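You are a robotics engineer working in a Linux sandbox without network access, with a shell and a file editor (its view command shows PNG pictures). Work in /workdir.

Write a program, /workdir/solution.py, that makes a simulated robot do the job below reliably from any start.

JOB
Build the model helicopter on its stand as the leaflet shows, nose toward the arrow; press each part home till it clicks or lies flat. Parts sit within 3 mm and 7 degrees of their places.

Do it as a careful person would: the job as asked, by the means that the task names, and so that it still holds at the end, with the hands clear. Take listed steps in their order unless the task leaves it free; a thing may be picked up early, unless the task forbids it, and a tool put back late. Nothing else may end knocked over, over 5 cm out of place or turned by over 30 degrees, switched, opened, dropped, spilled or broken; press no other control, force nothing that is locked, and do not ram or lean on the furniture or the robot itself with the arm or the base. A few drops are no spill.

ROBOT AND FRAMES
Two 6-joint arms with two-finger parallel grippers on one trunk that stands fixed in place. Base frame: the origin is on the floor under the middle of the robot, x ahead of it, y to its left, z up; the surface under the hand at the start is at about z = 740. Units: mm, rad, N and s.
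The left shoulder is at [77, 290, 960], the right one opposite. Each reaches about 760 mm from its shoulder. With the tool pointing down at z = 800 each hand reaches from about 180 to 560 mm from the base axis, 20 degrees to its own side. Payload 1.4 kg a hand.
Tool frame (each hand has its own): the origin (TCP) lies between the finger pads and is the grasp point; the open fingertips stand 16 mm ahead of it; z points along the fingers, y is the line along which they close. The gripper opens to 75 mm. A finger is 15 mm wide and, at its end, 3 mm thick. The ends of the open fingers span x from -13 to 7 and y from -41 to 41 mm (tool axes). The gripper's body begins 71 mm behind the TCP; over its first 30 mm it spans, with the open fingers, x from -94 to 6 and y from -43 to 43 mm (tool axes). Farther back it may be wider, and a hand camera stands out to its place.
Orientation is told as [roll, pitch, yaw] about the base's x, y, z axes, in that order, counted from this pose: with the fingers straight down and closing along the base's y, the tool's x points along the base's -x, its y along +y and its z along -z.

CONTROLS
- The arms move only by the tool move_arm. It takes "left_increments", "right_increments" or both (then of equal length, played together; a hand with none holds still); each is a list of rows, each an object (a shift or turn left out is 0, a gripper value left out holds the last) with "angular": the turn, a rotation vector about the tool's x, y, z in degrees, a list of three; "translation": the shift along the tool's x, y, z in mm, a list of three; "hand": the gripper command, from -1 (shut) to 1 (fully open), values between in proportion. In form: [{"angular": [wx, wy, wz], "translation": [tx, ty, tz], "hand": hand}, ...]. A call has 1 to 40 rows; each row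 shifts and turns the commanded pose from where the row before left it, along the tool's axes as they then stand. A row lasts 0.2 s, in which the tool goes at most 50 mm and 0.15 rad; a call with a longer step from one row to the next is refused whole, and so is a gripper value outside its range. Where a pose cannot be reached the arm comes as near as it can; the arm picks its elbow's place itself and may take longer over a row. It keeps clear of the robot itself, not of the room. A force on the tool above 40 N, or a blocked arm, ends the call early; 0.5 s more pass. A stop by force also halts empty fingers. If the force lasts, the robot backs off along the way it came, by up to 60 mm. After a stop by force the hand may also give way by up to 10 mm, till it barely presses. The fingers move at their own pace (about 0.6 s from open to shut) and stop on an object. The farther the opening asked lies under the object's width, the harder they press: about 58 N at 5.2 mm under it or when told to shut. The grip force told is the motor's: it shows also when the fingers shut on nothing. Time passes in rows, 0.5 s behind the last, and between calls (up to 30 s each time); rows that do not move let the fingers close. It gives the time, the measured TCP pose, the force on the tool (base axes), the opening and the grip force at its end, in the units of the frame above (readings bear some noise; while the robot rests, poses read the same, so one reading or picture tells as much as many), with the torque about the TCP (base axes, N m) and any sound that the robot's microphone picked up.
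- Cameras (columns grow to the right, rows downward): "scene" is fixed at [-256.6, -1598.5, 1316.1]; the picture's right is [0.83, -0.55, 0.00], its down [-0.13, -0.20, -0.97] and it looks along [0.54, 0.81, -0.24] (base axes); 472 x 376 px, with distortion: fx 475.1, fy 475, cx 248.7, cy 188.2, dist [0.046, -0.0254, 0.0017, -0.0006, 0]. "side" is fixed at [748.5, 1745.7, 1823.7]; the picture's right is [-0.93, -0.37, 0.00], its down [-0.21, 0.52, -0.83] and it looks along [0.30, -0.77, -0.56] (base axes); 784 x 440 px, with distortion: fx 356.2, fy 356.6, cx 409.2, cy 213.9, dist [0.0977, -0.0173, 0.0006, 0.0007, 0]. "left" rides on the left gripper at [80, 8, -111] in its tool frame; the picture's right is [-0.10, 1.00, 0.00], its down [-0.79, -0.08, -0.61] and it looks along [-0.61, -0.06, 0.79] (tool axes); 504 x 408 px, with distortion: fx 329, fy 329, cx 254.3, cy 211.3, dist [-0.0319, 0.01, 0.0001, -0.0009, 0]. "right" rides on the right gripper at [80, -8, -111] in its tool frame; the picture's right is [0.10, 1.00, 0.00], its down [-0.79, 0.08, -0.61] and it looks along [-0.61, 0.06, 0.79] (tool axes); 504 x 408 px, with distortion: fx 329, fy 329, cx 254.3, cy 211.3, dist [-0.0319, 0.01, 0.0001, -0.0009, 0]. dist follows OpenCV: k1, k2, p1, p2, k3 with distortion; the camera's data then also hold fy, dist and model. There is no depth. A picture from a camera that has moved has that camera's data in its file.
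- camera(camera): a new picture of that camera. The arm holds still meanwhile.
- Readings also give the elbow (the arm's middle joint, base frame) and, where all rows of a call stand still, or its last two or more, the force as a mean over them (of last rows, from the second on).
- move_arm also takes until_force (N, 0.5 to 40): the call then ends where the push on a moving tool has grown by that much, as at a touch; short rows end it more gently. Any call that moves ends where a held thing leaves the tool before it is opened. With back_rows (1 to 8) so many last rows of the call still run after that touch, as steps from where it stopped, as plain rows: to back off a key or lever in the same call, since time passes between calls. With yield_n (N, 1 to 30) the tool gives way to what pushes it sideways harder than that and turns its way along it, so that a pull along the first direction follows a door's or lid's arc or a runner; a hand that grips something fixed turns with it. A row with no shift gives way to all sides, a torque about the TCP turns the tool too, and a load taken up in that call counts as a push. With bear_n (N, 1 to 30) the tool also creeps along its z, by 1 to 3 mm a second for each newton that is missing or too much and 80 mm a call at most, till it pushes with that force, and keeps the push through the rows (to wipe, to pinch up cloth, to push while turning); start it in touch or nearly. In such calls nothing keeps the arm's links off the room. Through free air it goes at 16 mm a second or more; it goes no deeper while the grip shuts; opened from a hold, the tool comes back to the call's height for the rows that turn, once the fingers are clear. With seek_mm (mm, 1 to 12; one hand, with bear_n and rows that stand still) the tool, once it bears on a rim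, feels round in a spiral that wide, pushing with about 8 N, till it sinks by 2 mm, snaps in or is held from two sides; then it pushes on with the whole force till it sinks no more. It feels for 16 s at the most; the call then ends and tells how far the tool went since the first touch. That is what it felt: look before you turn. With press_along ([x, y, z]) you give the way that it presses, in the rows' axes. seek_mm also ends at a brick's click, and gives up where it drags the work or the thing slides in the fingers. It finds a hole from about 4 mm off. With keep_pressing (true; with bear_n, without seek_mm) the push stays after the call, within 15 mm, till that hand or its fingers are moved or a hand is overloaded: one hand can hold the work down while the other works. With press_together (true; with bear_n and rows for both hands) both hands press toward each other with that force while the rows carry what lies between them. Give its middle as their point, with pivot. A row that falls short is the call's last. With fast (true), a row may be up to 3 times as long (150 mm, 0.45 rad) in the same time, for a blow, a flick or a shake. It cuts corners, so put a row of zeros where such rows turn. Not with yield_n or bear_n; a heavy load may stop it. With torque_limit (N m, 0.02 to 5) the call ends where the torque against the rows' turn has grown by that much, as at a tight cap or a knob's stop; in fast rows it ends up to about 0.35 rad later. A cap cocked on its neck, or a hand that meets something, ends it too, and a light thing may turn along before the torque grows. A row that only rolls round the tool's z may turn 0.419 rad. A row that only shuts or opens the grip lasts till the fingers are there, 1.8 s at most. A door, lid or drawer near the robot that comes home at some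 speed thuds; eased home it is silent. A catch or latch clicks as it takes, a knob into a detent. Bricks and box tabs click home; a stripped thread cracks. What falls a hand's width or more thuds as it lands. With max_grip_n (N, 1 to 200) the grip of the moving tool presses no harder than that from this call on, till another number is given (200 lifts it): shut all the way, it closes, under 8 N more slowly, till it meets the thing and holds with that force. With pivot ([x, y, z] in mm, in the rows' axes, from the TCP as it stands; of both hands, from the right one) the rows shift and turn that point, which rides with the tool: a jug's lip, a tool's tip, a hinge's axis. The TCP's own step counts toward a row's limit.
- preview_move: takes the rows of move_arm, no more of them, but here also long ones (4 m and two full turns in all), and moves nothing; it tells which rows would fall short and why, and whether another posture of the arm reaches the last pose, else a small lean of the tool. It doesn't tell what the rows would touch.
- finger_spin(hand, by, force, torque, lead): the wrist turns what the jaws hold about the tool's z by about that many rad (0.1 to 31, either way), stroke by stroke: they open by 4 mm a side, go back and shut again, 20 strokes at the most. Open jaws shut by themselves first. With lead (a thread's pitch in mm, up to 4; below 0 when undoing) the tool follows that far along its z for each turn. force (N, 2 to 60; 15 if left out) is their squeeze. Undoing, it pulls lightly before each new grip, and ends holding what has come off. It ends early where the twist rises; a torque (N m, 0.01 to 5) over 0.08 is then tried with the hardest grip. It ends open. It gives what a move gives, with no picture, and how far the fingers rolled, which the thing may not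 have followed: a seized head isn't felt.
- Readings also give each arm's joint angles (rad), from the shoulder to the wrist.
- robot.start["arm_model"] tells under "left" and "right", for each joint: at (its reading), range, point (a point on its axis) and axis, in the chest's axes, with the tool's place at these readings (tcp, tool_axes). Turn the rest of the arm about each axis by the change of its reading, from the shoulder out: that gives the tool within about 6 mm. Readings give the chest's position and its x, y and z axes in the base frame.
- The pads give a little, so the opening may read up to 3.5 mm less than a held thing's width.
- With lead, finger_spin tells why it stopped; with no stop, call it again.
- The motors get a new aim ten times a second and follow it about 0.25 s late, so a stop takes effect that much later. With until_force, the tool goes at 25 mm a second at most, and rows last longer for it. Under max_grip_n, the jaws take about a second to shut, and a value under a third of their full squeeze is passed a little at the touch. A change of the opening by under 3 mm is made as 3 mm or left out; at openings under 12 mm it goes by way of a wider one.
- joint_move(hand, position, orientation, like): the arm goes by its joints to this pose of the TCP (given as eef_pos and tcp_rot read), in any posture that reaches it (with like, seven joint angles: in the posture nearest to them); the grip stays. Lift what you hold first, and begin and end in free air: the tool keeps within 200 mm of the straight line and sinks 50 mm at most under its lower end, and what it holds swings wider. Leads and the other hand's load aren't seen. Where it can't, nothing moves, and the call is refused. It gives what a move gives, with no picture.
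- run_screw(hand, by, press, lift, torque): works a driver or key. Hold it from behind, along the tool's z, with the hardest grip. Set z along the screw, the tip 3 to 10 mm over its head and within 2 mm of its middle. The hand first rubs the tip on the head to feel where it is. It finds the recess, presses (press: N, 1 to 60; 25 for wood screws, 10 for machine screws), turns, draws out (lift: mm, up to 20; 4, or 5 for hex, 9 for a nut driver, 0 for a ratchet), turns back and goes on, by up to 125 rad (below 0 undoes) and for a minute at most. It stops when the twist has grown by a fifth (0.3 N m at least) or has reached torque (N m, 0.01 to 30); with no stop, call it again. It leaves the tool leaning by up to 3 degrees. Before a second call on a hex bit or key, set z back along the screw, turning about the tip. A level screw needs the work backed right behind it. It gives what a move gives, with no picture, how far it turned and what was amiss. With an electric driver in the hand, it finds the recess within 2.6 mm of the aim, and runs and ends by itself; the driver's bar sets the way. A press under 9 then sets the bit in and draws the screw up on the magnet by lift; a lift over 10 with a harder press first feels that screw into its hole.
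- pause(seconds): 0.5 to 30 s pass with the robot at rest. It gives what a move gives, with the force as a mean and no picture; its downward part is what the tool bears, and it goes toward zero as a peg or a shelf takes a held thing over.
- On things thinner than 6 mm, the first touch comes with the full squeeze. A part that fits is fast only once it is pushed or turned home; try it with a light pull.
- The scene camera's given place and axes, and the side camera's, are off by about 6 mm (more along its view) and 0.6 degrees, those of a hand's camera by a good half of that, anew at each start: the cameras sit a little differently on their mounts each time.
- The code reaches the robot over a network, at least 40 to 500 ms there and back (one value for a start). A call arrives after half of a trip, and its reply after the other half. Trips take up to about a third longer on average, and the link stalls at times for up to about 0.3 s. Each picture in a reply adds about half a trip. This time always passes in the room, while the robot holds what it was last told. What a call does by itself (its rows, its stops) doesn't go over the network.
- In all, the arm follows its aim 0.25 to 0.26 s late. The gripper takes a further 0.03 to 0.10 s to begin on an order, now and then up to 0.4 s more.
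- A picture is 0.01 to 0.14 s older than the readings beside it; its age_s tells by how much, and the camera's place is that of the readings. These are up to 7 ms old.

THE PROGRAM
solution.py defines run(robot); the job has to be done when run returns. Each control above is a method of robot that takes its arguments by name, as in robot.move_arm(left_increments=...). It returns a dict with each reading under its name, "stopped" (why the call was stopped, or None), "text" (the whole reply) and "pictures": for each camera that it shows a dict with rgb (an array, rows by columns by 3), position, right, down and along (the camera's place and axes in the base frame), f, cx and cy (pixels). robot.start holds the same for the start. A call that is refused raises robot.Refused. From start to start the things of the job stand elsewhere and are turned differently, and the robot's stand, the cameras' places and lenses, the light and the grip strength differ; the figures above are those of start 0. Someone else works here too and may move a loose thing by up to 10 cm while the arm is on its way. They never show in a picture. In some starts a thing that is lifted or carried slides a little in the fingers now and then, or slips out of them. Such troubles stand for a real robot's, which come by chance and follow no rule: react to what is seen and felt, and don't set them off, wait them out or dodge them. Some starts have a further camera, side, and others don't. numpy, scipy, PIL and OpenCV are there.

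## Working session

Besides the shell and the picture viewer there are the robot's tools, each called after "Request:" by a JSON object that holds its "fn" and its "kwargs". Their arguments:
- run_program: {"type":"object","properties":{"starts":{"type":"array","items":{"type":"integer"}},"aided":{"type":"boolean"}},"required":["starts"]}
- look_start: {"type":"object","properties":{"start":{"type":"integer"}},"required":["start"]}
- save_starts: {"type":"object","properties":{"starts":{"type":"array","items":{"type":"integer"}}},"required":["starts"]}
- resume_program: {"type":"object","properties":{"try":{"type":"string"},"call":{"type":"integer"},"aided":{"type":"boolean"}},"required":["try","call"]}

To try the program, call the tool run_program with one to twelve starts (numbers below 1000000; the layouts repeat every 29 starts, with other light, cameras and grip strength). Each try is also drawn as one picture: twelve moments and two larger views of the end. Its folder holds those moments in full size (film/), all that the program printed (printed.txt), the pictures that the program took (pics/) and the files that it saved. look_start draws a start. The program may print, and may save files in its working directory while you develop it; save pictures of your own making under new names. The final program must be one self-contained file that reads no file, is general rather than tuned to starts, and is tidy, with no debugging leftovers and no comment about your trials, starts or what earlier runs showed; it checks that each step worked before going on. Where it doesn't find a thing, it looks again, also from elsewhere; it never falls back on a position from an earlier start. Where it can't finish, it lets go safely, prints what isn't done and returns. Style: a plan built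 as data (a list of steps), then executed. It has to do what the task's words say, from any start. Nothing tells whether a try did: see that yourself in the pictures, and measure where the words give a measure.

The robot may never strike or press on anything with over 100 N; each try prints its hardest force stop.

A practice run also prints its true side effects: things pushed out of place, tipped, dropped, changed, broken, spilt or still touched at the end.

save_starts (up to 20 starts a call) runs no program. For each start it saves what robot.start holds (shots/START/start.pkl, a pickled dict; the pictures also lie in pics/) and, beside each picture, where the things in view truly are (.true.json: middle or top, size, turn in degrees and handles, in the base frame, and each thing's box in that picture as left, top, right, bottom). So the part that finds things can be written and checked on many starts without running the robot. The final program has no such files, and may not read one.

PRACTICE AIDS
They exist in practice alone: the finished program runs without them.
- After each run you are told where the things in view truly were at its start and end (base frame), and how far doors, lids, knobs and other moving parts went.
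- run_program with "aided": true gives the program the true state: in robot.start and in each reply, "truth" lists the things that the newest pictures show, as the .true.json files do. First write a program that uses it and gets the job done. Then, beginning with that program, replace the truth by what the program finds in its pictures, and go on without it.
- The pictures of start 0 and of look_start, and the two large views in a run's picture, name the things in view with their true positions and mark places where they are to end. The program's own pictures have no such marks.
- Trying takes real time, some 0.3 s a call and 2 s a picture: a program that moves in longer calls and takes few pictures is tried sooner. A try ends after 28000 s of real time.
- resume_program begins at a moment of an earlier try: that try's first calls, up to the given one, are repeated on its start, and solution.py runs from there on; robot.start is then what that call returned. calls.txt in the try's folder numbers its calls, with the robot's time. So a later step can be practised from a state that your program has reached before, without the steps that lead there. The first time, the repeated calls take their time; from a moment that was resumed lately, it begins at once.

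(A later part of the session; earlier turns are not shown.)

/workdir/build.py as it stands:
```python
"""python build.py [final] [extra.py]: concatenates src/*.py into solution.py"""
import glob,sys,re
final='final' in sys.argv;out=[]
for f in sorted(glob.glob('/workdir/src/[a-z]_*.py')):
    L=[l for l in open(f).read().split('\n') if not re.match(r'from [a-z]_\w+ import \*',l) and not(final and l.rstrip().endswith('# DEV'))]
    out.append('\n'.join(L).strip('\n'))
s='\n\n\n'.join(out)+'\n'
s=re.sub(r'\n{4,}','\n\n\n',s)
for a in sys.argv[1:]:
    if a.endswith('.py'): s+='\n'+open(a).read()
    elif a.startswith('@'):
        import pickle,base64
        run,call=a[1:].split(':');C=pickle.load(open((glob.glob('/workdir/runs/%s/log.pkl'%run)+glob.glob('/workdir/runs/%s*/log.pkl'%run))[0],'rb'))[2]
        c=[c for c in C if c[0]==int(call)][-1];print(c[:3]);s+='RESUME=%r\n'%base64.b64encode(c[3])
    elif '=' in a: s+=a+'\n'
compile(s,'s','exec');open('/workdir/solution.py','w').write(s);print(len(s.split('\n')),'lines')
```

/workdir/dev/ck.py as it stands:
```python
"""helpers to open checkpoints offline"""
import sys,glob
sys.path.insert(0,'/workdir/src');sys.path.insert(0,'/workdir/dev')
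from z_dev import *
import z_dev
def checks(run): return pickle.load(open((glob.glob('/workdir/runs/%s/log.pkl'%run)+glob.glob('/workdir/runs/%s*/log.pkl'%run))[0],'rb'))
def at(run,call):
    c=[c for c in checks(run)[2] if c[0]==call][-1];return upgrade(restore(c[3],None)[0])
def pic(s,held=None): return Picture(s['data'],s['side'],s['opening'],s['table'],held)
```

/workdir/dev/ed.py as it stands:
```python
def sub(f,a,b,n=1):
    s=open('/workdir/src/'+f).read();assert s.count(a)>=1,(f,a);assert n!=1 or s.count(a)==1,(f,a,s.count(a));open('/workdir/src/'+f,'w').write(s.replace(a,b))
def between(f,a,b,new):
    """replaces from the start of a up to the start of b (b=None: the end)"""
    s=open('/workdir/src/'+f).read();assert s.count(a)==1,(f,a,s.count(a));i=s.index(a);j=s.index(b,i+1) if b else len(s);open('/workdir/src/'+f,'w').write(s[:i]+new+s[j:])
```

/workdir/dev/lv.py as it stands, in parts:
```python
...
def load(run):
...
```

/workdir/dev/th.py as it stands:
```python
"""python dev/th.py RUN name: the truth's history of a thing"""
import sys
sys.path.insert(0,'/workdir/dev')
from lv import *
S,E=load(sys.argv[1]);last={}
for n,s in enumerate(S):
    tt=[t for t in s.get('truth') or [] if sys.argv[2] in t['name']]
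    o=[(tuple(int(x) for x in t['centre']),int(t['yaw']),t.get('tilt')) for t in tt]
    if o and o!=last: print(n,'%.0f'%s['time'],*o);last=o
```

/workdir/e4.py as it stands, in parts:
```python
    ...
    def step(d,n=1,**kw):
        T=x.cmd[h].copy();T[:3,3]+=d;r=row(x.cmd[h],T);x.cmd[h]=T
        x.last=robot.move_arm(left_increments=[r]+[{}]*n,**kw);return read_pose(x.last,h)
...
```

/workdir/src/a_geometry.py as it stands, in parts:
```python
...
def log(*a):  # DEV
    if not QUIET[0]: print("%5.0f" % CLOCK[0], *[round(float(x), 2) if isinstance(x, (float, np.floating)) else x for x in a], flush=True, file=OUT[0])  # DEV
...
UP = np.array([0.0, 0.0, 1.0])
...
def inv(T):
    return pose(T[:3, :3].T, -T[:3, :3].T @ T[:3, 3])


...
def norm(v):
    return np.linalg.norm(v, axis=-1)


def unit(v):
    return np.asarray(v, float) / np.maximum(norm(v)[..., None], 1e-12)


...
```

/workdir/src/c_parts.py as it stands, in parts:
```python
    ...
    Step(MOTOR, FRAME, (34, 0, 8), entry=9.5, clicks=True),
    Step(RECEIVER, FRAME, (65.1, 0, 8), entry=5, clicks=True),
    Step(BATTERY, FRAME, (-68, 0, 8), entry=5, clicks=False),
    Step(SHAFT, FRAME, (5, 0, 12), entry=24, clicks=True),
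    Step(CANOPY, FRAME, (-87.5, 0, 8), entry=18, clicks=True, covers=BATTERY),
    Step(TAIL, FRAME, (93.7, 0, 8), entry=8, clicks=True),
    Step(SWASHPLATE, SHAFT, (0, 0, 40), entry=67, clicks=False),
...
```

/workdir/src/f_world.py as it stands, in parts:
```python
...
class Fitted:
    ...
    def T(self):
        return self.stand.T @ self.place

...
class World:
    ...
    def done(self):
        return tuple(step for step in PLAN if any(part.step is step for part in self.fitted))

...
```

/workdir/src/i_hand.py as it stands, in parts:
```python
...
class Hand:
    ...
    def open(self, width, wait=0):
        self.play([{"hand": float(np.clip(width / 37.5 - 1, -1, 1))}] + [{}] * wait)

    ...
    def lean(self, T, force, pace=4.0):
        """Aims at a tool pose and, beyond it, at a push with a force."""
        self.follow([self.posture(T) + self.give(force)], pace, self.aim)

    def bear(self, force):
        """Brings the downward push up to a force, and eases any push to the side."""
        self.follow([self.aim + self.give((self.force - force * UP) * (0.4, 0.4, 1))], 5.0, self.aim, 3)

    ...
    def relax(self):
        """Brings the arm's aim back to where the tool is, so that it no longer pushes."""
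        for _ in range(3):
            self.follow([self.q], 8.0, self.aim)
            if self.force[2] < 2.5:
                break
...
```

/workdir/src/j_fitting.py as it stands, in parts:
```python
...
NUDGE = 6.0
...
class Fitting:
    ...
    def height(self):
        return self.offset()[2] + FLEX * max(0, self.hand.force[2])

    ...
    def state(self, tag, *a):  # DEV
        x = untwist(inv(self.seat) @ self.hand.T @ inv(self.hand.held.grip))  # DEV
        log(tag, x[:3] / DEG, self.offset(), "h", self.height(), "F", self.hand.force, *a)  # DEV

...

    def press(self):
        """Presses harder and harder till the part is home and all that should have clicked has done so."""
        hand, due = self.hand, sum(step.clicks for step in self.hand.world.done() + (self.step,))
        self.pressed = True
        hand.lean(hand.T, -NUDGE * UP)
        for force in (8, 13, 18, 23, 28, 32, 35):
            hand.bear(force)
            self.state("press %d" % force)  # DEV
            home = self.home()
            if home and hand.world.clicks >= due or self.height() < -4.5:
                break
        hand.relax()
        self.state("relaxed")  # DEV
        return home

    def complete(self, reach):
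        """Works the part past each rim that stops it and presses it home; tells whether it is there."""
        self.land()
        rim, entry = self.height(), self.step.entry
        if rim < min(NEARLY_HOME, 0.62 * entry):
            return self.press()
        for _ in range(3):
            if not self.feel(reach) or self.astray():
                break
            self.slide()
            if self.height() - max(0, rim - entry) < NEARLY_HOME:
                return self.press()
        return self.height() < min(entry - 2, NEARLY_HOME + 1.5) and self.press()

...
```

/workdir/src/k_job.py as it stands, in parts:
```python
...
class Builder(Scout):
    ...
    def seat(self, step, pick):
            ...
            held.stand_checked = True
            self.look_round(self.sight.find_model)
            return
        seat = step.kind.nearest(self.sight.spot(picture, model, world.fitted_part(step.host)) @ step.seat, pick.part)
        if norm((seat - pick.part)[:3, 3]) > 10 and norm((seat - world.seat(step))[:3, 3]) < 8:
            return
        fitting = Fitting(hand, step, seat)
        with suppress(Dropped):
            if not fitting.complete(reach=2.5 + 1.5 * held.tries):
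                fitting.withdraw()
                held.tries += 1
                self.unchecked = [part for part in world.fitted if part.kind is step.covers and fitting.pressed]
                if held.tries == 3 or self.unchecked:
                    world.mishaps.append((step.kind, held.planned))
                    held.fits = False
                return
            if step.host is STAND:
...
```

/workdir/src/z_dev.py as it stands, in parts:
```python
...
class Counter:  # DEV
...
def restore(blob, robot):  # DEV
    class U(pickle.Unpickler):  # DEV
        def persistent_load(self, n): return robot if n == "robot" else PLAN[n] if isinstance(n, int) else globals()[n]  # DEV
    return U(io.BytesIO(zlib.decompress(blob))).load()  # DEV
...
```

View /workdir/v/a.png

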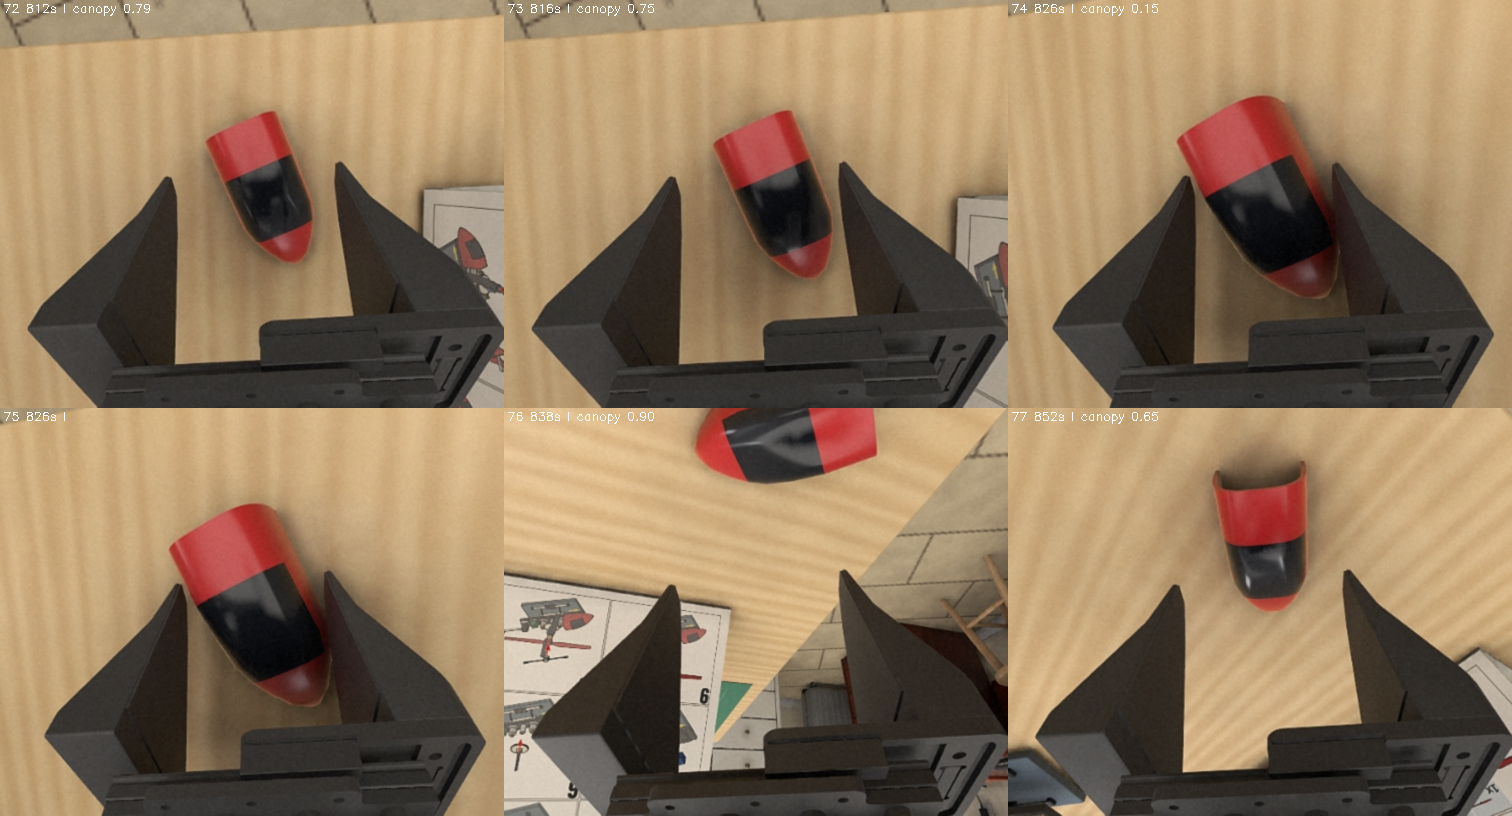

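```bash
cd /workdir && awk '$1>=880 && $1<=1160' runs/042_start65/log.txt | grep -v CHECK | cut -c1-130 | head -90; python dev/th.py 042_start65 "flight battery" | tail -14;  python dev/th.py 042_start65 "helicopter frame" | tail -3
```

```text
  880 == battery l+0w23
  891    held q 0.93 0.91 63 [ 0.1 -2.5 -0.   0.2  0.   0.5]
  891    model [ 0.1 -0.   0.   0.2 -1.   0. ] q 0.75 660
  891    locate frame [ 0.  -0.3  0.1  0.3 -0.4 -0.2] q 0.74 292
  903 land [ 0.5  0.1 -0. ] [ 1.7 -1.5  5. ] h 5.95 F [ 0.3 -0.4  3.7]
  905 leg [0.  0.1 0.1] [-1.2  1.5  4.8] h 5.11 F [-0.5  0.1  1.4] [-1.9  1.7] drag 0.8 push 2.1
  907 leg [-0.1 -0.  -0.1] [ 0.6 -2.3  4.9] h 5.43 F [-2.2  1.6  2. ] [ 1.2 -2.2] drag 0.88 push 2.46
  909 leg [-0.4  0.6  0.1] [-2.7  3.7  4.9] h 5.46 F [-0.2 -0.8  2. ] [-0.4  2.5] drag 0.9 push 2.5
  911 leg [-0.7  0.5  0. ] [-3.   0.2  4.9] h 5.52 F [-1.6  2.   2.6] [-0.5 -2.4] drag 0.7 push 2.52
  913 leg [-0.2  0.6 -0.4] [0.9 3.1 5.1] h 5.57 F [-1.8  0.6  2. ] [1.3 2.1] drag 1.1 push 2.29
  916 leg [-0.1 -0.1 -0.4] [-1.8 -2.5  4.7] h 5.27 F [-0.1  1.3  2.3] [-2.  -1.6] drag 1.1 push 2.36
  918 leg [-0.1  0.2 -0.1] [2.2 0.9 5.4] h 5.99 F [-0.7 -0.9  2.5] [2.4 0.8] drag 1.01 push 2.25
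  920 leg [ 0.1 -0.4 -0.1] [-1.3 -1.6  4.4] h 5.12 F [ 2.6 -0.7  3. ] [-2.5  0.1] drag 1.01 push 2.04
  922 leg [0.2 0.2 0.1] [ 2.3 -0.1  5.4] h 5.6 F [-1.1  0.3  1. ] [ 2.3 -0.9] drag 1.12 push 1.61
  925 leg [ 0.2 -0.4  0. ] [-1.6 -0.5  4.5] h 4.97 F [-0.1  0.2  1.9] [-1.9  1.7] drag 1.1 push 2.17
  927 leg [ 0.1 -0.  -0.1] [ 1.7 -2.6  5.1] h 5.85 F [-0.9  0.3  2.9] [ 1.2 -2.2] drag 1.24 push 2.25
  930 leg [-0.3  0.5 -0. ] [-1.7  3.7  5.5] h 6.14 F [ 1.4 -1.8  2.7] [-0.4  2.5] drag 1.16 push 1.86
  932 leg [-0.3  0.2 -0.1] [-1.  -1.3  5.1] h 5.4 F [-1.1  2.3  1. ] [-0.5 -2.4] drag 0.97 push 1.54
  934 leg [-0.1  0.5  0.1] [0.4 2.8 5.3] h 5.89 F [-0.9 -0.8  2.5] [1.3 2.1] drag 1.11 push 2.07
  938 == battery l+0w23
  942    held q 0.93 0.9 63 [ 0.1 -2.2  0.1  0.2  0.   0.4]
  942    model [ 0.   0.  -0.  -0.1 -0.7 -0.2] q 0.77 670
  942    locate frame [ 0.1 -0.2  0.1  0.3 -0.4 -0.3] q 0.72 296
  951 land [ 0.6 -0.2 -0.1] [ 1.5 -0.8  5.3] h 5.99 F [-0.  -0.9  2.8]
  953 leg [ 0.6 -0.2  0.1] [-1.9 -0.   4.9] h 5.38 F [ 2.5 -1.5  2. ] [-3.5  2. ] drag 0.8 push 2.1
  955 leg [0.  0.  0.1] [ 1.1 -2.2  5. ] h 5.38 F [-2.5  1.4  1.3] [ 2.6 -3.1] drag 1.09 push 2.13
  958 leg [0.4 0.  0.3] [-1.6  2.6  4.6] h 5.06 F [ 0.6 -1.1  1.8] [-1.4  3.8] drag 1.3 push 2.51
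  961 leg [ 0.3 -0.7 -0.1] [ 0.8 -8.3  4.7] h 5.34 F [0.4 0.8 2.7] [ 0. -4.] drag 1.42 push 2.64
  964 == battery l+0w23
  970    held q 0.92 0.93 63 [ 0.2 -2.1  0.1  0.1  0.   0.4]
  970    model [ 0.   0.  -0.   0.1 -0.8 -0.1] q 0.78 678
  970    locate frame [-0.2 -0.3  0.1  0.2 -0.1  0.4] q 0.75 299
  978 land [ 0.4  0.  -0.1] [ 0.4 -0.6  4.7] h 5.41 F [ 1.6 -0.7  2.9]
  980 leg [ 0.7 -0.5  0. ] [-1.1  1.2  4.2] h 4.97 F [ 2.4 -1.7  3.1] [-3.1  4.5] drag 0.8 push 2.1
  983 leg [ 0.  -0.2 -0.3] [ 0.6 -8.2  4.7] h 4.92 F [-2.3  2.4  0.9] [ 1.4 -5.3] drag 1.27 push 1.61
  986 == battery l+0w23 l+14w23 l+14w23
  994    held q 0.96 0.96 63 [-0.1  1.2  0.2  0.3  0.1 -1.1]
 1005 set down [-0.6  0.   1. ] None [0.4 0.3 1.1]
 1009 == battery l+14w23 l+14w23
 1026 down [-1.   0.2 -0.7] None [0.1 0.1 0.1]
 1028 shut [-1.  -0.  -0.7] width 23.1 23 [-0.2 -0.3  1.1]
 1028 grip [ 0.2 -0.1  0.5 -1.3 -0.  -0.8] q 0.94 67 [(np.float64(0.94), 67), (np.float64(0.94), 67)]
 1030 == battery l+15w23
 1040    held q 0.88 0.88 68 [-0.  -0.2 -0.4 -0.9 -0.   1.4]
 1040    model [ 0.1 -0.   0.1  0.6 -0.6  0.1] q 0.78 871
 1040    locate frame [ 0.  -0.4  0.   0.4 -0.2  0.1] q 0.8 380
 1048 land [ 0.4 -0.1  0.3] [ 1.9 -0.4  5.2] h 5.96 F [0.6 0.3 2.9]
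 1050 leg [ 0.1 -0.2  0.6] [-1.4 -0.6  4.7] h 5.25 F [ 0.2 -0.1  2.3] [-2.4  0.5] drag 0.8 push 2.1
 1052 leg [ 0.3 -0.   0.4] [ 4.3 -1.3  4.9] h 5.62 F [-0.7  0.   3. ] [ 2.1 -1.3] drag 0.95 push 2.02
 1055 leg [ 0.  -0.1  0.3] [-0.8  0.7  4.9] h 5.52 F [ 2.1 -1.   2.4] [-1.5  2. ] drag 0.7 push 1.58
 1057 leg [-0.2 -0.3  0.4] [ 0.  -2.8  5.2] h 5.47 F [-1.4  1.1  0.9] [ 0.8 -2.4] drag 0.85 push 1.45
 1059 leg [-0.5  0.2  0.4] [-0.9  2.4  5. ] h 5.75 F [ 0.4 -0.8  3. ] [0.1 2.5] drag 0.85 push 2.07
 1061 leg [-0.4 -0.1  0.2] [-2.4 -4.5  5.2] h 5.38 F [-1.6  1.3  0.7] [-1.  -2.3] drag 0.86 push 1.62
 1063 leg [-0.5  0.1  0.4] [-0.4  1.3  4.7] h 5.18 F [-1.3 -0.6  2.1] [1.7 1.8] drag 0.6 push 2.34
 1065 leg [-0.1 -0.2  0.5] [-1.8 -2.2  5. ] h 5.66 F [ 1.9 -0.5  2.5] [-2.2 -1.2] drag 0.79 push 2.35
 1067 leg [-0.2  0.6  0.7] [1.5 1.9 5.1] h 5.48 F [-1.5  0.6  1.5] [2.5 0.3] drag 0.71 push 2.13
 1070 leg [0.3 0.1 0.4] [-0.2 -1.1  4.8] h 5.64 F [ 3.  -0.9  3.3] [-2.4  0.5] drag 0.72 push 2.41
 1072 leg [0.1 0.5 0.4] [4.  0.5 5.2] h 5.35 F [-2.7  1.1  0.6] [ 2.1 -1.3] drag 0.92 push 1.8
 1074 leg [0.  0.1 0.6] [-0.6  0.3  4.7] h 5.47 F [ 0.9 -0.4  2.9] [-1.5  2. ] drag 0.72 push 2.56
 1076 leg [-0.3  0.1  0.3] [ 0.7 -2.5  5. ] h 5.36 F [-1.7  1.3  1.4] [ 0.8 -2.4] drag 0.89 push 2.14
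 1078 leg [-0.3  0.4  0.4] [0.3 2.5 4.6] h 5.44 F [ 0.2 -1.3  3.2] [0.1 2.5] drag 0.88 push 2.51
 1082 == battery l+15w23
 1087    held q 0.87 0.86 68 [ 0.3 -1.7 -0.4 -0.5  0.   1. ]
 1087    model [ 0.1 -0.   0.1  0.3 -0.8 -0. ] q 0.78 876
 1087    locate frame [-0.1 -0.4  0.1  0.4 -0.1  0.2] q 0.76 385
 1095 land [ 0.2 -0.2 -0.1] [ 0.5 -0.5  4.8] h 5.47 F [ 0.5 -0.2  2.5]
 1097 leg [ 0.2 -0.5  0.3] [-0.6  0.8  4.6] h 5.23 F [ 2.3 -1.3  2.7] [-2.8  2.8] drag 0.8 push 2.1
 1099 leg [-0.3 -0.6  0. ] [ 0.8 -4.8  4.9] h 5.27 F [-1.   1.2  1.4] [ 1.7 -3.6] drag 1.17 push 1.81
 1102 leg [-0.1 -0.5  0.2] [0.1 2.8 4.4] h 5.21 F [ 2.2 -1.8  3.3] [-0.4  4. ] drag 1.09 push 2.17
 1105 leg [-0.  -0.4 -0.1] [-0.9 -6.1  4.8] h 5.13 F [-0.5  1.   1.2] [-1.  -3.9] drag 1.23 push 1.59
 1107 leg [-0.  -0.1  0.1] [1.5 2.5 4.6] h 5.21 F [-1.4 -1.1  2.5] [2.3 3.3] drag 0.97 push 2.06
 1109 leg [ 0.1 -0.4  0.2] [-1.4 -1.9  4.7] h 5.6 F [2.6 0.2 3.7] [-3.3 -2.3] drag 1.09 push 1.89
 1112 leg [-0.3  0.5  0.2] [2.  2.9 5.2] h 5.61 F [-2.2 -0.5  1.4] [3.9 1.1] drag 1.29 push 1.07
 1115 leg [ 0.  -0.4  0.1] [-1.8 -0.9  4.7] h 5.26 F [2.2 0.2 2.2] [-4.   0.3] drag 1.38 push 1.4
 1118 leg [ 1.  -0.1  0.2] [ 8.9 -1.   5.3] h 5.51 F [-0.1 -0.2  1. ] [ 3.6 -1.7] drag 1.55 push 1.35
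 1121 == battery l+15w23
 1125    held q 0.88 0.86 68 [ 0.  -0.2 -0.5 -0.9  0.   1.4]
 1125    model [ 0.1  0.   0.   0.4 -0.7 -0. ] q 0.8 877
 1125    locate frame [-0.  -0.3  0.1  0.4 -0.1  0.1] q 0.81 381
 1134 land [ 0.2 -0.  -0.1] [ 0.1 -0.2  4.7] h 5.6 F [0.1 0.2 3.8]
 1136 leg [ 0.5 -0.5  0.1] [-0.8  4.   1.9] h 2.06 F [ 2.2 -1.5  0.8] [-1.9  5.1] drag 0.8 push 2.1
 1138 low [ 0.5 -0.3 -0.1] [-0.1  1.4 -0.1] h 0.93 F [0.4 0.1 4. ]
 1138 slide [ 0.5 -0.3 -0.1] [-0.1  1.4 -0.1] h 0.93 F [0.4 0.1 4. ]
 1143 press 8 [ 0.5 -0.4 -0. ] [-0.8  1.7 -2.1] h -0.13 F [-0.7 -0.1  7.7]
 1145 relaxed [ 0.8 -0.4 -0.2] [0.3 1.7 0.4] h 0.82 F [-0.1  0.1  1.7]
 1149    model [ 0.1 -0.   0.2 -0.1 -0.2  0.1] q 0.76 1295
 1149    locate battery [ 0.7 -0.1 -0.3 -1.3 -0.4  1.4] q 0.93 71
 1149 RESULT battery [ 0.7 -0.1 -0.3 -1.3 -0.4  1.4] q 0.76 0.93 71
 1149 == main shaft l+40s18w5 l-65w5
88 966 ((474, 136, 845), -87, 1)
89 970 ((476, 112, 815), -90, 1)
90 992 ((381, 258, 804), 2, 1)
91 994 ((390, 246, 769), -1, 1)
92 1009 ((391, 245, 749), -1, 0)
95 1028 ((390, 244, 749), -1, 0)
96 1038 ((474, 136, 846), -88, 1)
97 1040 ((475, 114, 813), -90, 0)
98 1084 ((472, 133, 844), -88, 0)
99 1087 ((477, 114, 818), -90, 0)
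100 1123 ((472, 135, 844), -88, 1)
101 1125 ((476, 114, 817), -90, 0)
102 1149 ((474, 114, 797), -90, 1)
108 1242 ((474, 114, 798), -90, 1)
38 340 ((475, 72, 843), -87, 0)
39 344 ((472, 49, 807), -90, 1)
40 387 ((475, 45, 798), -90, 0)
```

```bash
cd /workdir && cat > dev/bias.py <<'E'
"""where parts end up relative to the believed seat, in the stand's frame (x toward the tail), and legs needed"""
from ck import *
import re,collections
D=collections.defaultdict(list)
for f in sorted(sum((glob.glob('/workdir/runs/%s*/log.txt'%p) for p in sys.argv[1:]),[])):
    run=f.split('/')[-2]
    try: S,E,C=checks(run)
    except Exception: continue
    if len(C)<10: continue
    R=restore(C[len(C)//2][3],None)[0].world.stand.T[:3,:3]
    k=None;legs=collections.Counter()
    for l in open(f):
        if l[6:8]=='==':
            m=re.match(r'== ([a-z ]+?) ((?:[lr][+-]|PUSH)\S*)',l[6:]);k=m and m[1];mv=m and m[2];last=None
        if l[6:10]=='leg ': legs[k]+=1
        m=re.match(r'(slide|relaxed) \[(.*?)\] \[(.*?)\] h (\S+)',l[6:])
        if m:
            o=np.array(m[3].split(),float)
            if m[1]=='slide': last=o
            elif float(m[4])<2.8: D[k].append((run,mv,R.T@o,None if last is None else R.T@last,legs.pop(k,0)))
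for k,v in D.items():
    o=np.array([x[2][:2] for x in v]);s=np.array([x[3][:2] for x in v if x[3] is not None]);n=np.array([x[4] for x in v])
    print('%-13s n%3d relaxed mean %s sd %s | slide mean %s sd %s | legs mean %.1f'%(k,len(v),o.mean(0),o.std(0),s.mean(0),s.std(0),n.mean()),np.sort(n)[-6:])
for k in ('battery','receiver'):
    print(k,' '.join('%s:%s%d'%(x[1],x[2][:2],x[4]) for x in D[k]))
E
OMP_NUM_THREADS=1 python dev/bias.py 034 035 036 037 038 042
```

```text
landing gear  n 32 relaxed mean [-0.3  0.1] sd [1.1 0.6] | slide mean [-0.9 -0. ] sd [1.5 1.1] | legs mean 2.5 [ 5  7  8  9 10 14]
frame         n 30 relaxed mean [-0.1  0.1] sd [0.7 0.6] | slide mean [-0.1  0.4] sd [0.3 0.4] | legs mean 1.0 [ 0  0  0  0 14 16]
motor         n 57 relaxed mean [-0.3  0.1] sd [0.8 0.7] | slide mean [-0.1 -0.1] sd [0.7 0.8] | legs mean 2.5 [ 4  5  5  6 17 48]
receiver      n 30 relaxed mean [0.5 0. ] sd [0.7 0.6] | slide mean [ 0.5 -0.2] sd [0.9 0.7] | legs mean 4.1 [ 8  8  9  9 19 20]
battery       n 29 relaxed mean [-0.9  0.1] sd [1.1 0.6] | slide mean [-0.8  0.2] sd [1.3 0.7] | legs mean 7.3 [12 14 14 17 34 44]
main shaft    n 30 relaxed mean [-0.5  0.2] sd [1.6 0.9] | slide mean [-0.4 -0.1] sd [1.4 1. ] | legs mean 0.3 [1 1 1 1 1 1]
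canopy        n 33 relaxed mean [0.4 0.3] sd [1.4 1. ] | slide mean [0.5 0.1] sd [1.4 1. ] | legs mean 1.1 [ 2  2  2  4  5 14]
tail boom     n 32 relaxed mean [1.3 0.6] sd [5.  1.3] | slide mean [1.2 0.1] sd [2.4 0.8] | legs mean 6.9 [15 15 17 22 27 29]
swashplate    n 27 relaxed mean [ 0.1 -0.1] sd [0.9 0.9] | slide mean [ 0.1 -0.1] sd [0.7 0.6] | legs mean 0.1 [0 0 0 0 0 2]
lower rotor   n 28 relaxed mean [ 0.1 -0.1] sd [0.8 0.8] | slide mean [ 0.  -0.3] sd [1. 1.] | legs mean 0.1 [0 0 0 1 1 1]
spacer        n 28 relaxed mean [ 0.1 -0.1] sd [0.5 0.5] | slide mean [ 0.  -0.1] sd [0.5 0.5] | legs mean 0.0 [0 0 0 0 0 0]
flybar        n 31 relaxed mean [-1.4 -0.4] sd [4.3 1.3] | slide mean [-0.5 -0.5] sd [2.2 1.2] | legs mean 0.9 [ 1  2  2  2  2 20]
upper rotor   n 24 relaxed mean [ 0.1 -0.3] sd [1.2 0.6] | slide mean [ 0.1 -0.4] sd [1.3 0.8] | legs mean 0.4 [1 1 1 1 1 3]
battery l+20w23:[0.6 0.6]2 l+5w22:[-0.8 -0.5]0 l+5w23:[1.1 0.2]0 l+0w23:[-0.6 -0. ]0 l+0w23:[-0.7  0.3]3 r+0w23:[0.5 0.2]0 l+0w23:[-2.3 -0. ]12 l+0w23:[-1.9 -0.5]10 l+0w23:[-1.4  0.1]3 l+24w22:[-0.4 -0.8]3 r+0w23:[-0.5 -0.1]0 l+0w23:[-0.7 -0. ]0 l+10w23:[-0.5 -0.4]0 l+0w23:[-3.1 -0.1]34 l+9w23:[-0.8 -0.4]9 l-19w23:[-1.  0.]4 l+0w23:[-0.3  0.2]10 l+0w23:[-2.4  0. ]5 l+24w23:[-1.1 -1.2]5 l+5w23:[ 0.3 -0.2]0 l+0w23:[-2.1  0.8]14 l+19w23:[0.4 0.8]1 l+0w23:[-1.   0.2]7 l+4w23:[-2.3  0.5]6 l+15w23:[-1.7  0.3]44 l+0w23:[-1.   1.5]5 l-19w23:[-1.1 -0.6]17 l+9w23:[-1.6  0.9]4 r+9w23:[1.4 1.7]14
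receiver l+15w21:[ 0.9 -0.3]0 r-5w21:[ 1.  -0.3]6 l-9w21:[ 0.6 -0.6]5 r+0w21:[1.5 0.9]4 r+24w21:[-0.3  0.2]0 r+25w21:[0.3 0.6]7 l+15w21:[ 1.  -0.4]4 r+14w21:[-0.2 -0.5]1 r+5w21:[1.  0.3]8 r+0w21:[-0.5  1.2]0 r+25w20:[-1.   0.3]1 l+14w21:[-0.1 -0.4]2 r-5w21:[0.7 0. ]8 l+14w21:[ 0.7 -0.4]0 r+0w21:[ 0.7 -0.1]1 r-4w21:[-0.5 -0.7]20 r-15w15:[-0.2  0.4]0 l+10w21:[2.4 0.2]19 r+5w21:[0.6 0.2]0 r+0w21:[-0.3  0.2]1 l-9w21:[ 0.7 -0.3]9 r+0w21:[1.1 0.2]3 l+0w21:[-0.   0.5]0 r+25w21:[ 0.2 -2.1]6 r+0w21:[-0.1 -0.1]0 r+9w21:[0.9 0.2]7 r+4w15:[ 0.1 -0.1]1 r+0w21:[1.5 0.8]9 r+20w15:[1.4 0.4]0 r+0w21:[ 0.5 -0.1]0
```

```bash
cd /workdir && python - <<'E'
s=open('dev/bias.py').read()
s=s.replace("legs.pop(k,0)))","legs.pop(k,0),R.T@np.array([x for x in S if x['time']<=float(l[:5])][-1]['data']['along'])))")
s=s[:s.index("for k,v in D.items()")]+'''
for k,v in D.items():
    v=[x for x in v if norm(x[2][:2])<4.5]
    o=np.array([(x[2][:2]+(x[2][:2] if x[3] is None else x[3][:2]))/2 for x in v]);a=unit(np.array([x[5][:2] for x in v]));c=a[:,::-1]*(-1,1)
    A=np.vstack([np.c_[np.ones(len(v)),0*a[:,0],a[:,0],c[:,0]],np.c_[0*a[:,0],np.ones(len(v)),a[:,1],c[:,1]]]);y=np.r_[o[:,0],o[:,1]]
    p=np.linalg.lstsq(A,y,rcond=None)[0];r=y-A@p;se=np.sqrt(np.diag(np.linalg.inv(A.T@A)))*r.std()
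    print('%-13s n%3d'%(k,len(v)),' '.join('%s %+.2f(%.2f)'%t for t in zip(('x','y','along','across'),p,se)),'res %.2f %.2f'%(r[:len(v)].std(),r[len(v):].std()),'raw %.2f %.2f'%tuple(np.sqrt((o**2).mean(0))))
print(' '.join('%s:%s%d'%(x[1],x[2][:2],x[4]) for x in D['tail boom']))
'''
open('dev/bias2.py','w').write(s)
E
OMP_NUM_THREADS=1 python dev/bias2.py 034 035 036 037 038 042
```

```text
landing gear  n 32 x -0.43(0.16) y +0.05(0.16) along -0.48(0.16) across -0.11(0.16) res 1.05 0.71 raw 1.24 0.73
frame         n 30 x -0.12(0.12) y -0.01(0.12) along +0.27(0.12) across -0.03(0.12) res 0.70 0.56 raw 0.71 0.61
motor         n 57 x -0.17(0.09) y +0.05(0.09) along -0.35(0.09) across -0.12(0.09) res 0.67 0.67 raw 0.74 0.72
receiver      n 30 x +0.43(0.11) y -0.08(0.11) along -0.14(0.11) across -0.19(0.11) res 0.63 0.57 raw 0.79 0.60
battery       n 29 x -0.79(0.13) y +0.13(0.13) along -0.78(0.13) across +0.15(0.13) res 0.82 0.56 raw 1.36 0.61
main shaft    n 28 x -0.08(0.16) y +0.06(0.16) along -0.47(0.16) across +0.01(0.16) res 0.83 0.85 raw 0.92 0.89
canopy        n 32 x +0.49(0.18) y +0.22(0.18) along -0.27(0.18) across +0.24(0.18) res 1.13 0.82 raw 1.29 0.86
tail boom     n 27 x +0.50(0.14) y +0.13(0.14) along -0.09(0.14) across -0.04(0.14) res 0.96 0.36 raw 1.08 0.39
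swashplate    n 27 x +0.08(0.15) y -0.09(0.15) along +0.05(0.15) across -0.04(0.15) res 0.78 0.74 raw 0.78 0.75
lower rotor   n 28 x +0.06(0.14) y -0.22(0.14) along -0.65(0.14) across +0.02(0.14) res 0.76 0.71 raw 0.86 0.88
spacer        n 28 x +0.08(0.09) y -0.09(0.09) along -0.05(0.09) across -0.10(0.09) res 0.44 0.47 raw 0.46 0.47
flybar        n 28 x -0.02(0.14) y -0.13(0.14) along -0.13(0.14) across -0.19(0.14) res 0.86 0.63 raw 0.88 0.66
upper rotor   n 24 x -0.05(0.16) y -0.38(0.16) along -0.70(0.16) across -0.40(0.16) res 0.88 0.68 raw 1.19 0.75
l+10w15:[ 1.5 -0.4]5 r+12w15:[14.6  4.2]2 r+12w15:[13.2  2.6]0 r+17w15:[-9.5  3. ]4 r+20w15:[16.8  3. ]1 r+5w15:[-8.5  4.1]7 l+37w15:[-0.2  0.5]15 r+9w15:[0.9 0.1]29 l-10w15:[1.8 0.2]9 l+15w15:[ 0.1 -0.3]7 l+20w15:[1.2 0.3]5 l+10w15:[1.6 1. ]6 r+10w15:[ 0.4 -0.1]2 r+25w15:[-2.4 -0. ]27 l+15w15:[-0.6 -0.5]11 r+9w15:[0.6 0.2]0 l+19w15:[ 0.9 -0.1]0 r-5w15:[-0.1  0.4]9 r-4w15:[ 0.7 -0. ]15 l+14w15:[2.6 1.1]22 r+10w15:[1.  0.4]17 r+9w15:[0.  0.1]8 l+29w15:[ 1.4 -0.7]4 r+9w15:[1.3 0.2]2 l-5w15:[0.8 0.1]4 l+0w15:[0.5 0.5]3 r+10w15:[ 0.  -0.1]0 r+10w15:[0.7 0.2]0 r+9w15:[1.  0.3]4 r+10w15:[-0.2  0.3]2 r+9w15:[0.5 0.2]1 l+9w15:[-0.4 -1.2]0
```

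```bash
cd /workdir && python - <<'E'
import glob,re
for f in sorted(glob.glob('runs/0[34]*/log.txt')):
    L=open(f).read().split('\n');k=None;since=[]
    for i,l in enumerate(L):
        if l[6:8]=='==': k=l[9:50];since=[]
        elif l[6:].strip(): since.append(l[6:].split()[0])
        if 'left the tool' in l or (l[6:13]=='DROPPED' and 'left the tool' not in L[i-1]):
            print(f[5:-8],l[:5],k,'|',' '.join(since[-5:]),'|',l[6:40])
E
grep -c "slid$" runs/04*/log.txt runs/038*/log.txt | tr '\n' ' '
```

```text
030_start12   478 upper rotor r+45w20 r+45w20 l-10w17 l-10w | down > |    > stopped in row 1 (right hand)
030_start12   929 motor r+0w17 l+45w18 l-45w18 | > |    > stopped in row 12 (right hand
030_start12  2522 upper rotor l-9w16 | > > |    > stopped in row 8 (left hand):
030_start21   496 motor r-40w18 r+50w18 r+0w18 r+0w18 | down shut grip > |    > stopped in row 5 (right hand)
030_start21   538 motor r-10w17 r+45w18 r-45w18 | > |    > stopped in row 7 (right hand)
031_start13   391 motor r-49w17 | > |    > stopped in row 4 (right hand)
031_start13  1309 lower rotor r+44w16 r+4w17 r+4w17 | > |    > stopped in row 10 (right hand
031_start22   565 receiver r+15w21 | > |    > stopped in row 5 (right hand)
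031_start24   504 frame l+24w12 | > |    > stopped in row 6 (left hand):
034_start28  1072 tail boom l+30w15 | > |    > stopped in row 6 (left hand):
034_start34   410 upper rotor r+44w16 r-14w17 r-14w17 | > |    > stopped in row 9 (right hand)
034_start41  1905 tail boom l+20w15 | press > press relaxed > |    > stopped in row 3 (left hand):
034_start52   434 motor r+45w18 r-45w18 | down shut grip > |    > stopped in row 5 (right hand)
038_start46   601 motor l+0w18 l+0w18 | down shut grip > |    > stopped in row 5 (left hand):
038_start51  1466 tail boom l+14w15 | press > press relaxed > |    > stopped in row 3 (left hand):
038_start56  1042 tail boom r+9w15 | > |    > stopped in row 4 (right hand)
042_start61   459 motor r+1w18 r+0w18 | down shut grip > |    > stopped in row 5 (right hand)
042_start66   432 motor r+45w18 r+45w18 l+45w18 l-45w18 | down shut grip > |    > stopped in row 5 (right hand)
042_start68   765 main shaft r-70w4 | press > press relaxed > |    > stopped in row 5 (right hand)
runs/040_start34/log.txt:0 runs/041_start56/log.txt:0 runs/042_start58/log.txt:0 runs/042_start59/log.txt:0 runs/042_start60/log.txt:0 runs/042_start61/log.txt:0 runs/042_start62/log.txt:0 runs/042_start65/log.txt:0 runs/042_start66/log.txt:1 runs/042_start67/log.txt:1 runs/042_start68/log.txt:0 runs/042_start85/log.txt:0 runs/038_start34/log.txt:0 runs/038_start35/log.txt:1 runs/038_start40/log.txt:0 runs/038_start41/log.txt:0 runs/038_start46/log.txt:1 runs/038_start48/log.txt:0 runs/038_start51/log.txt:1 runs/038_start52/log.txt:1 runs/038_start56/log.txt:1 runs/038_start57/log.txt:0 
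```

```bash
cd /workdir && python - <<'E'
import sys; sys.path.insert(0,'dev')
from ed import *
between('j_fitting.py','    def press(self):','    def complete(','''    def press(self):
        """Presses harder and harder till the part is home and all due clicks are heard; again if it pops out afterwards."""
        hand, world = self.hand, self.hand.world
        self.pressed, due = True, sum(step.clicks for step in world.done() + (self.step,))
        for _ in range(3):
            hand.lean(hand.T, -NUDGE * UP)
            for force in (8, 13, 18, 23, 28, 32, 35):
                hand.bear(force)
                self.state("press %d" % force)  # DEV
                home, clicks = self.home(), world.clicks
                if home and clicks >= due or self.height() < -4.5 or hand.stopped:
                    break
            hand.relax()
            self.state("relaxed")  # DEV
            if world.clicks >= clicks:
                break
        return home

''')
sub('c_parts.py','(65.1, 0, 8), entry=5','(65.5, 0, 8), entry=5')
sub('c_parts.py','(-68, 0, 8), entry=5','(-68.8, 0, 8), entry=5')
sub('c_parts.py','(-87.5, 0, 8), entry=18','(-87.2, 0, 8), entry=18')
sub('c_parts.py','(93.7, 0, 8), entry=8','(94.1, 0, 8), entry=8')
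sub('k_job.py','reach=2.5 + 1.5 * held.tries','reach=2.5 + held.tries')
E
python - <<'E'
import json,glob
for f in glob.glob('/workdir/shots/0/pics/*side.true.json'):
    for t in json.load(open(f))['things']: print(t['name'],t.get('size'))
E
python build.py
```

```text
building stand [180.0, 104.0, 19.0]
flight battery [46.0, 24.0, 18.0]
swashplate [25.0, 25.0, 12.0]
lower rotor [268.0, 26.0, 14.0]
rotor spacer [15.0, 15.0, 18.0]
upper rotor [268.0, 26.0, 14.0]
landing gear [111.0, 74.0, 34.0]
helicopter frame [214.0, 47.0, 36.0]
motor [19.0, 19.0, 35.0]
motor [19.0, 19.0, 35.0]
main shaft [48.0, 48.0, 107.0]
receiver [16.0, 22.0, 18.0]
tail boom [130.0, 40.0, 50.0]
canopy [93.0, 47.0, 43.0]
flybar [144.0, 16.0, 18.0]
shaft block [50.0, 40.0, 30.0]
2501 lines
```

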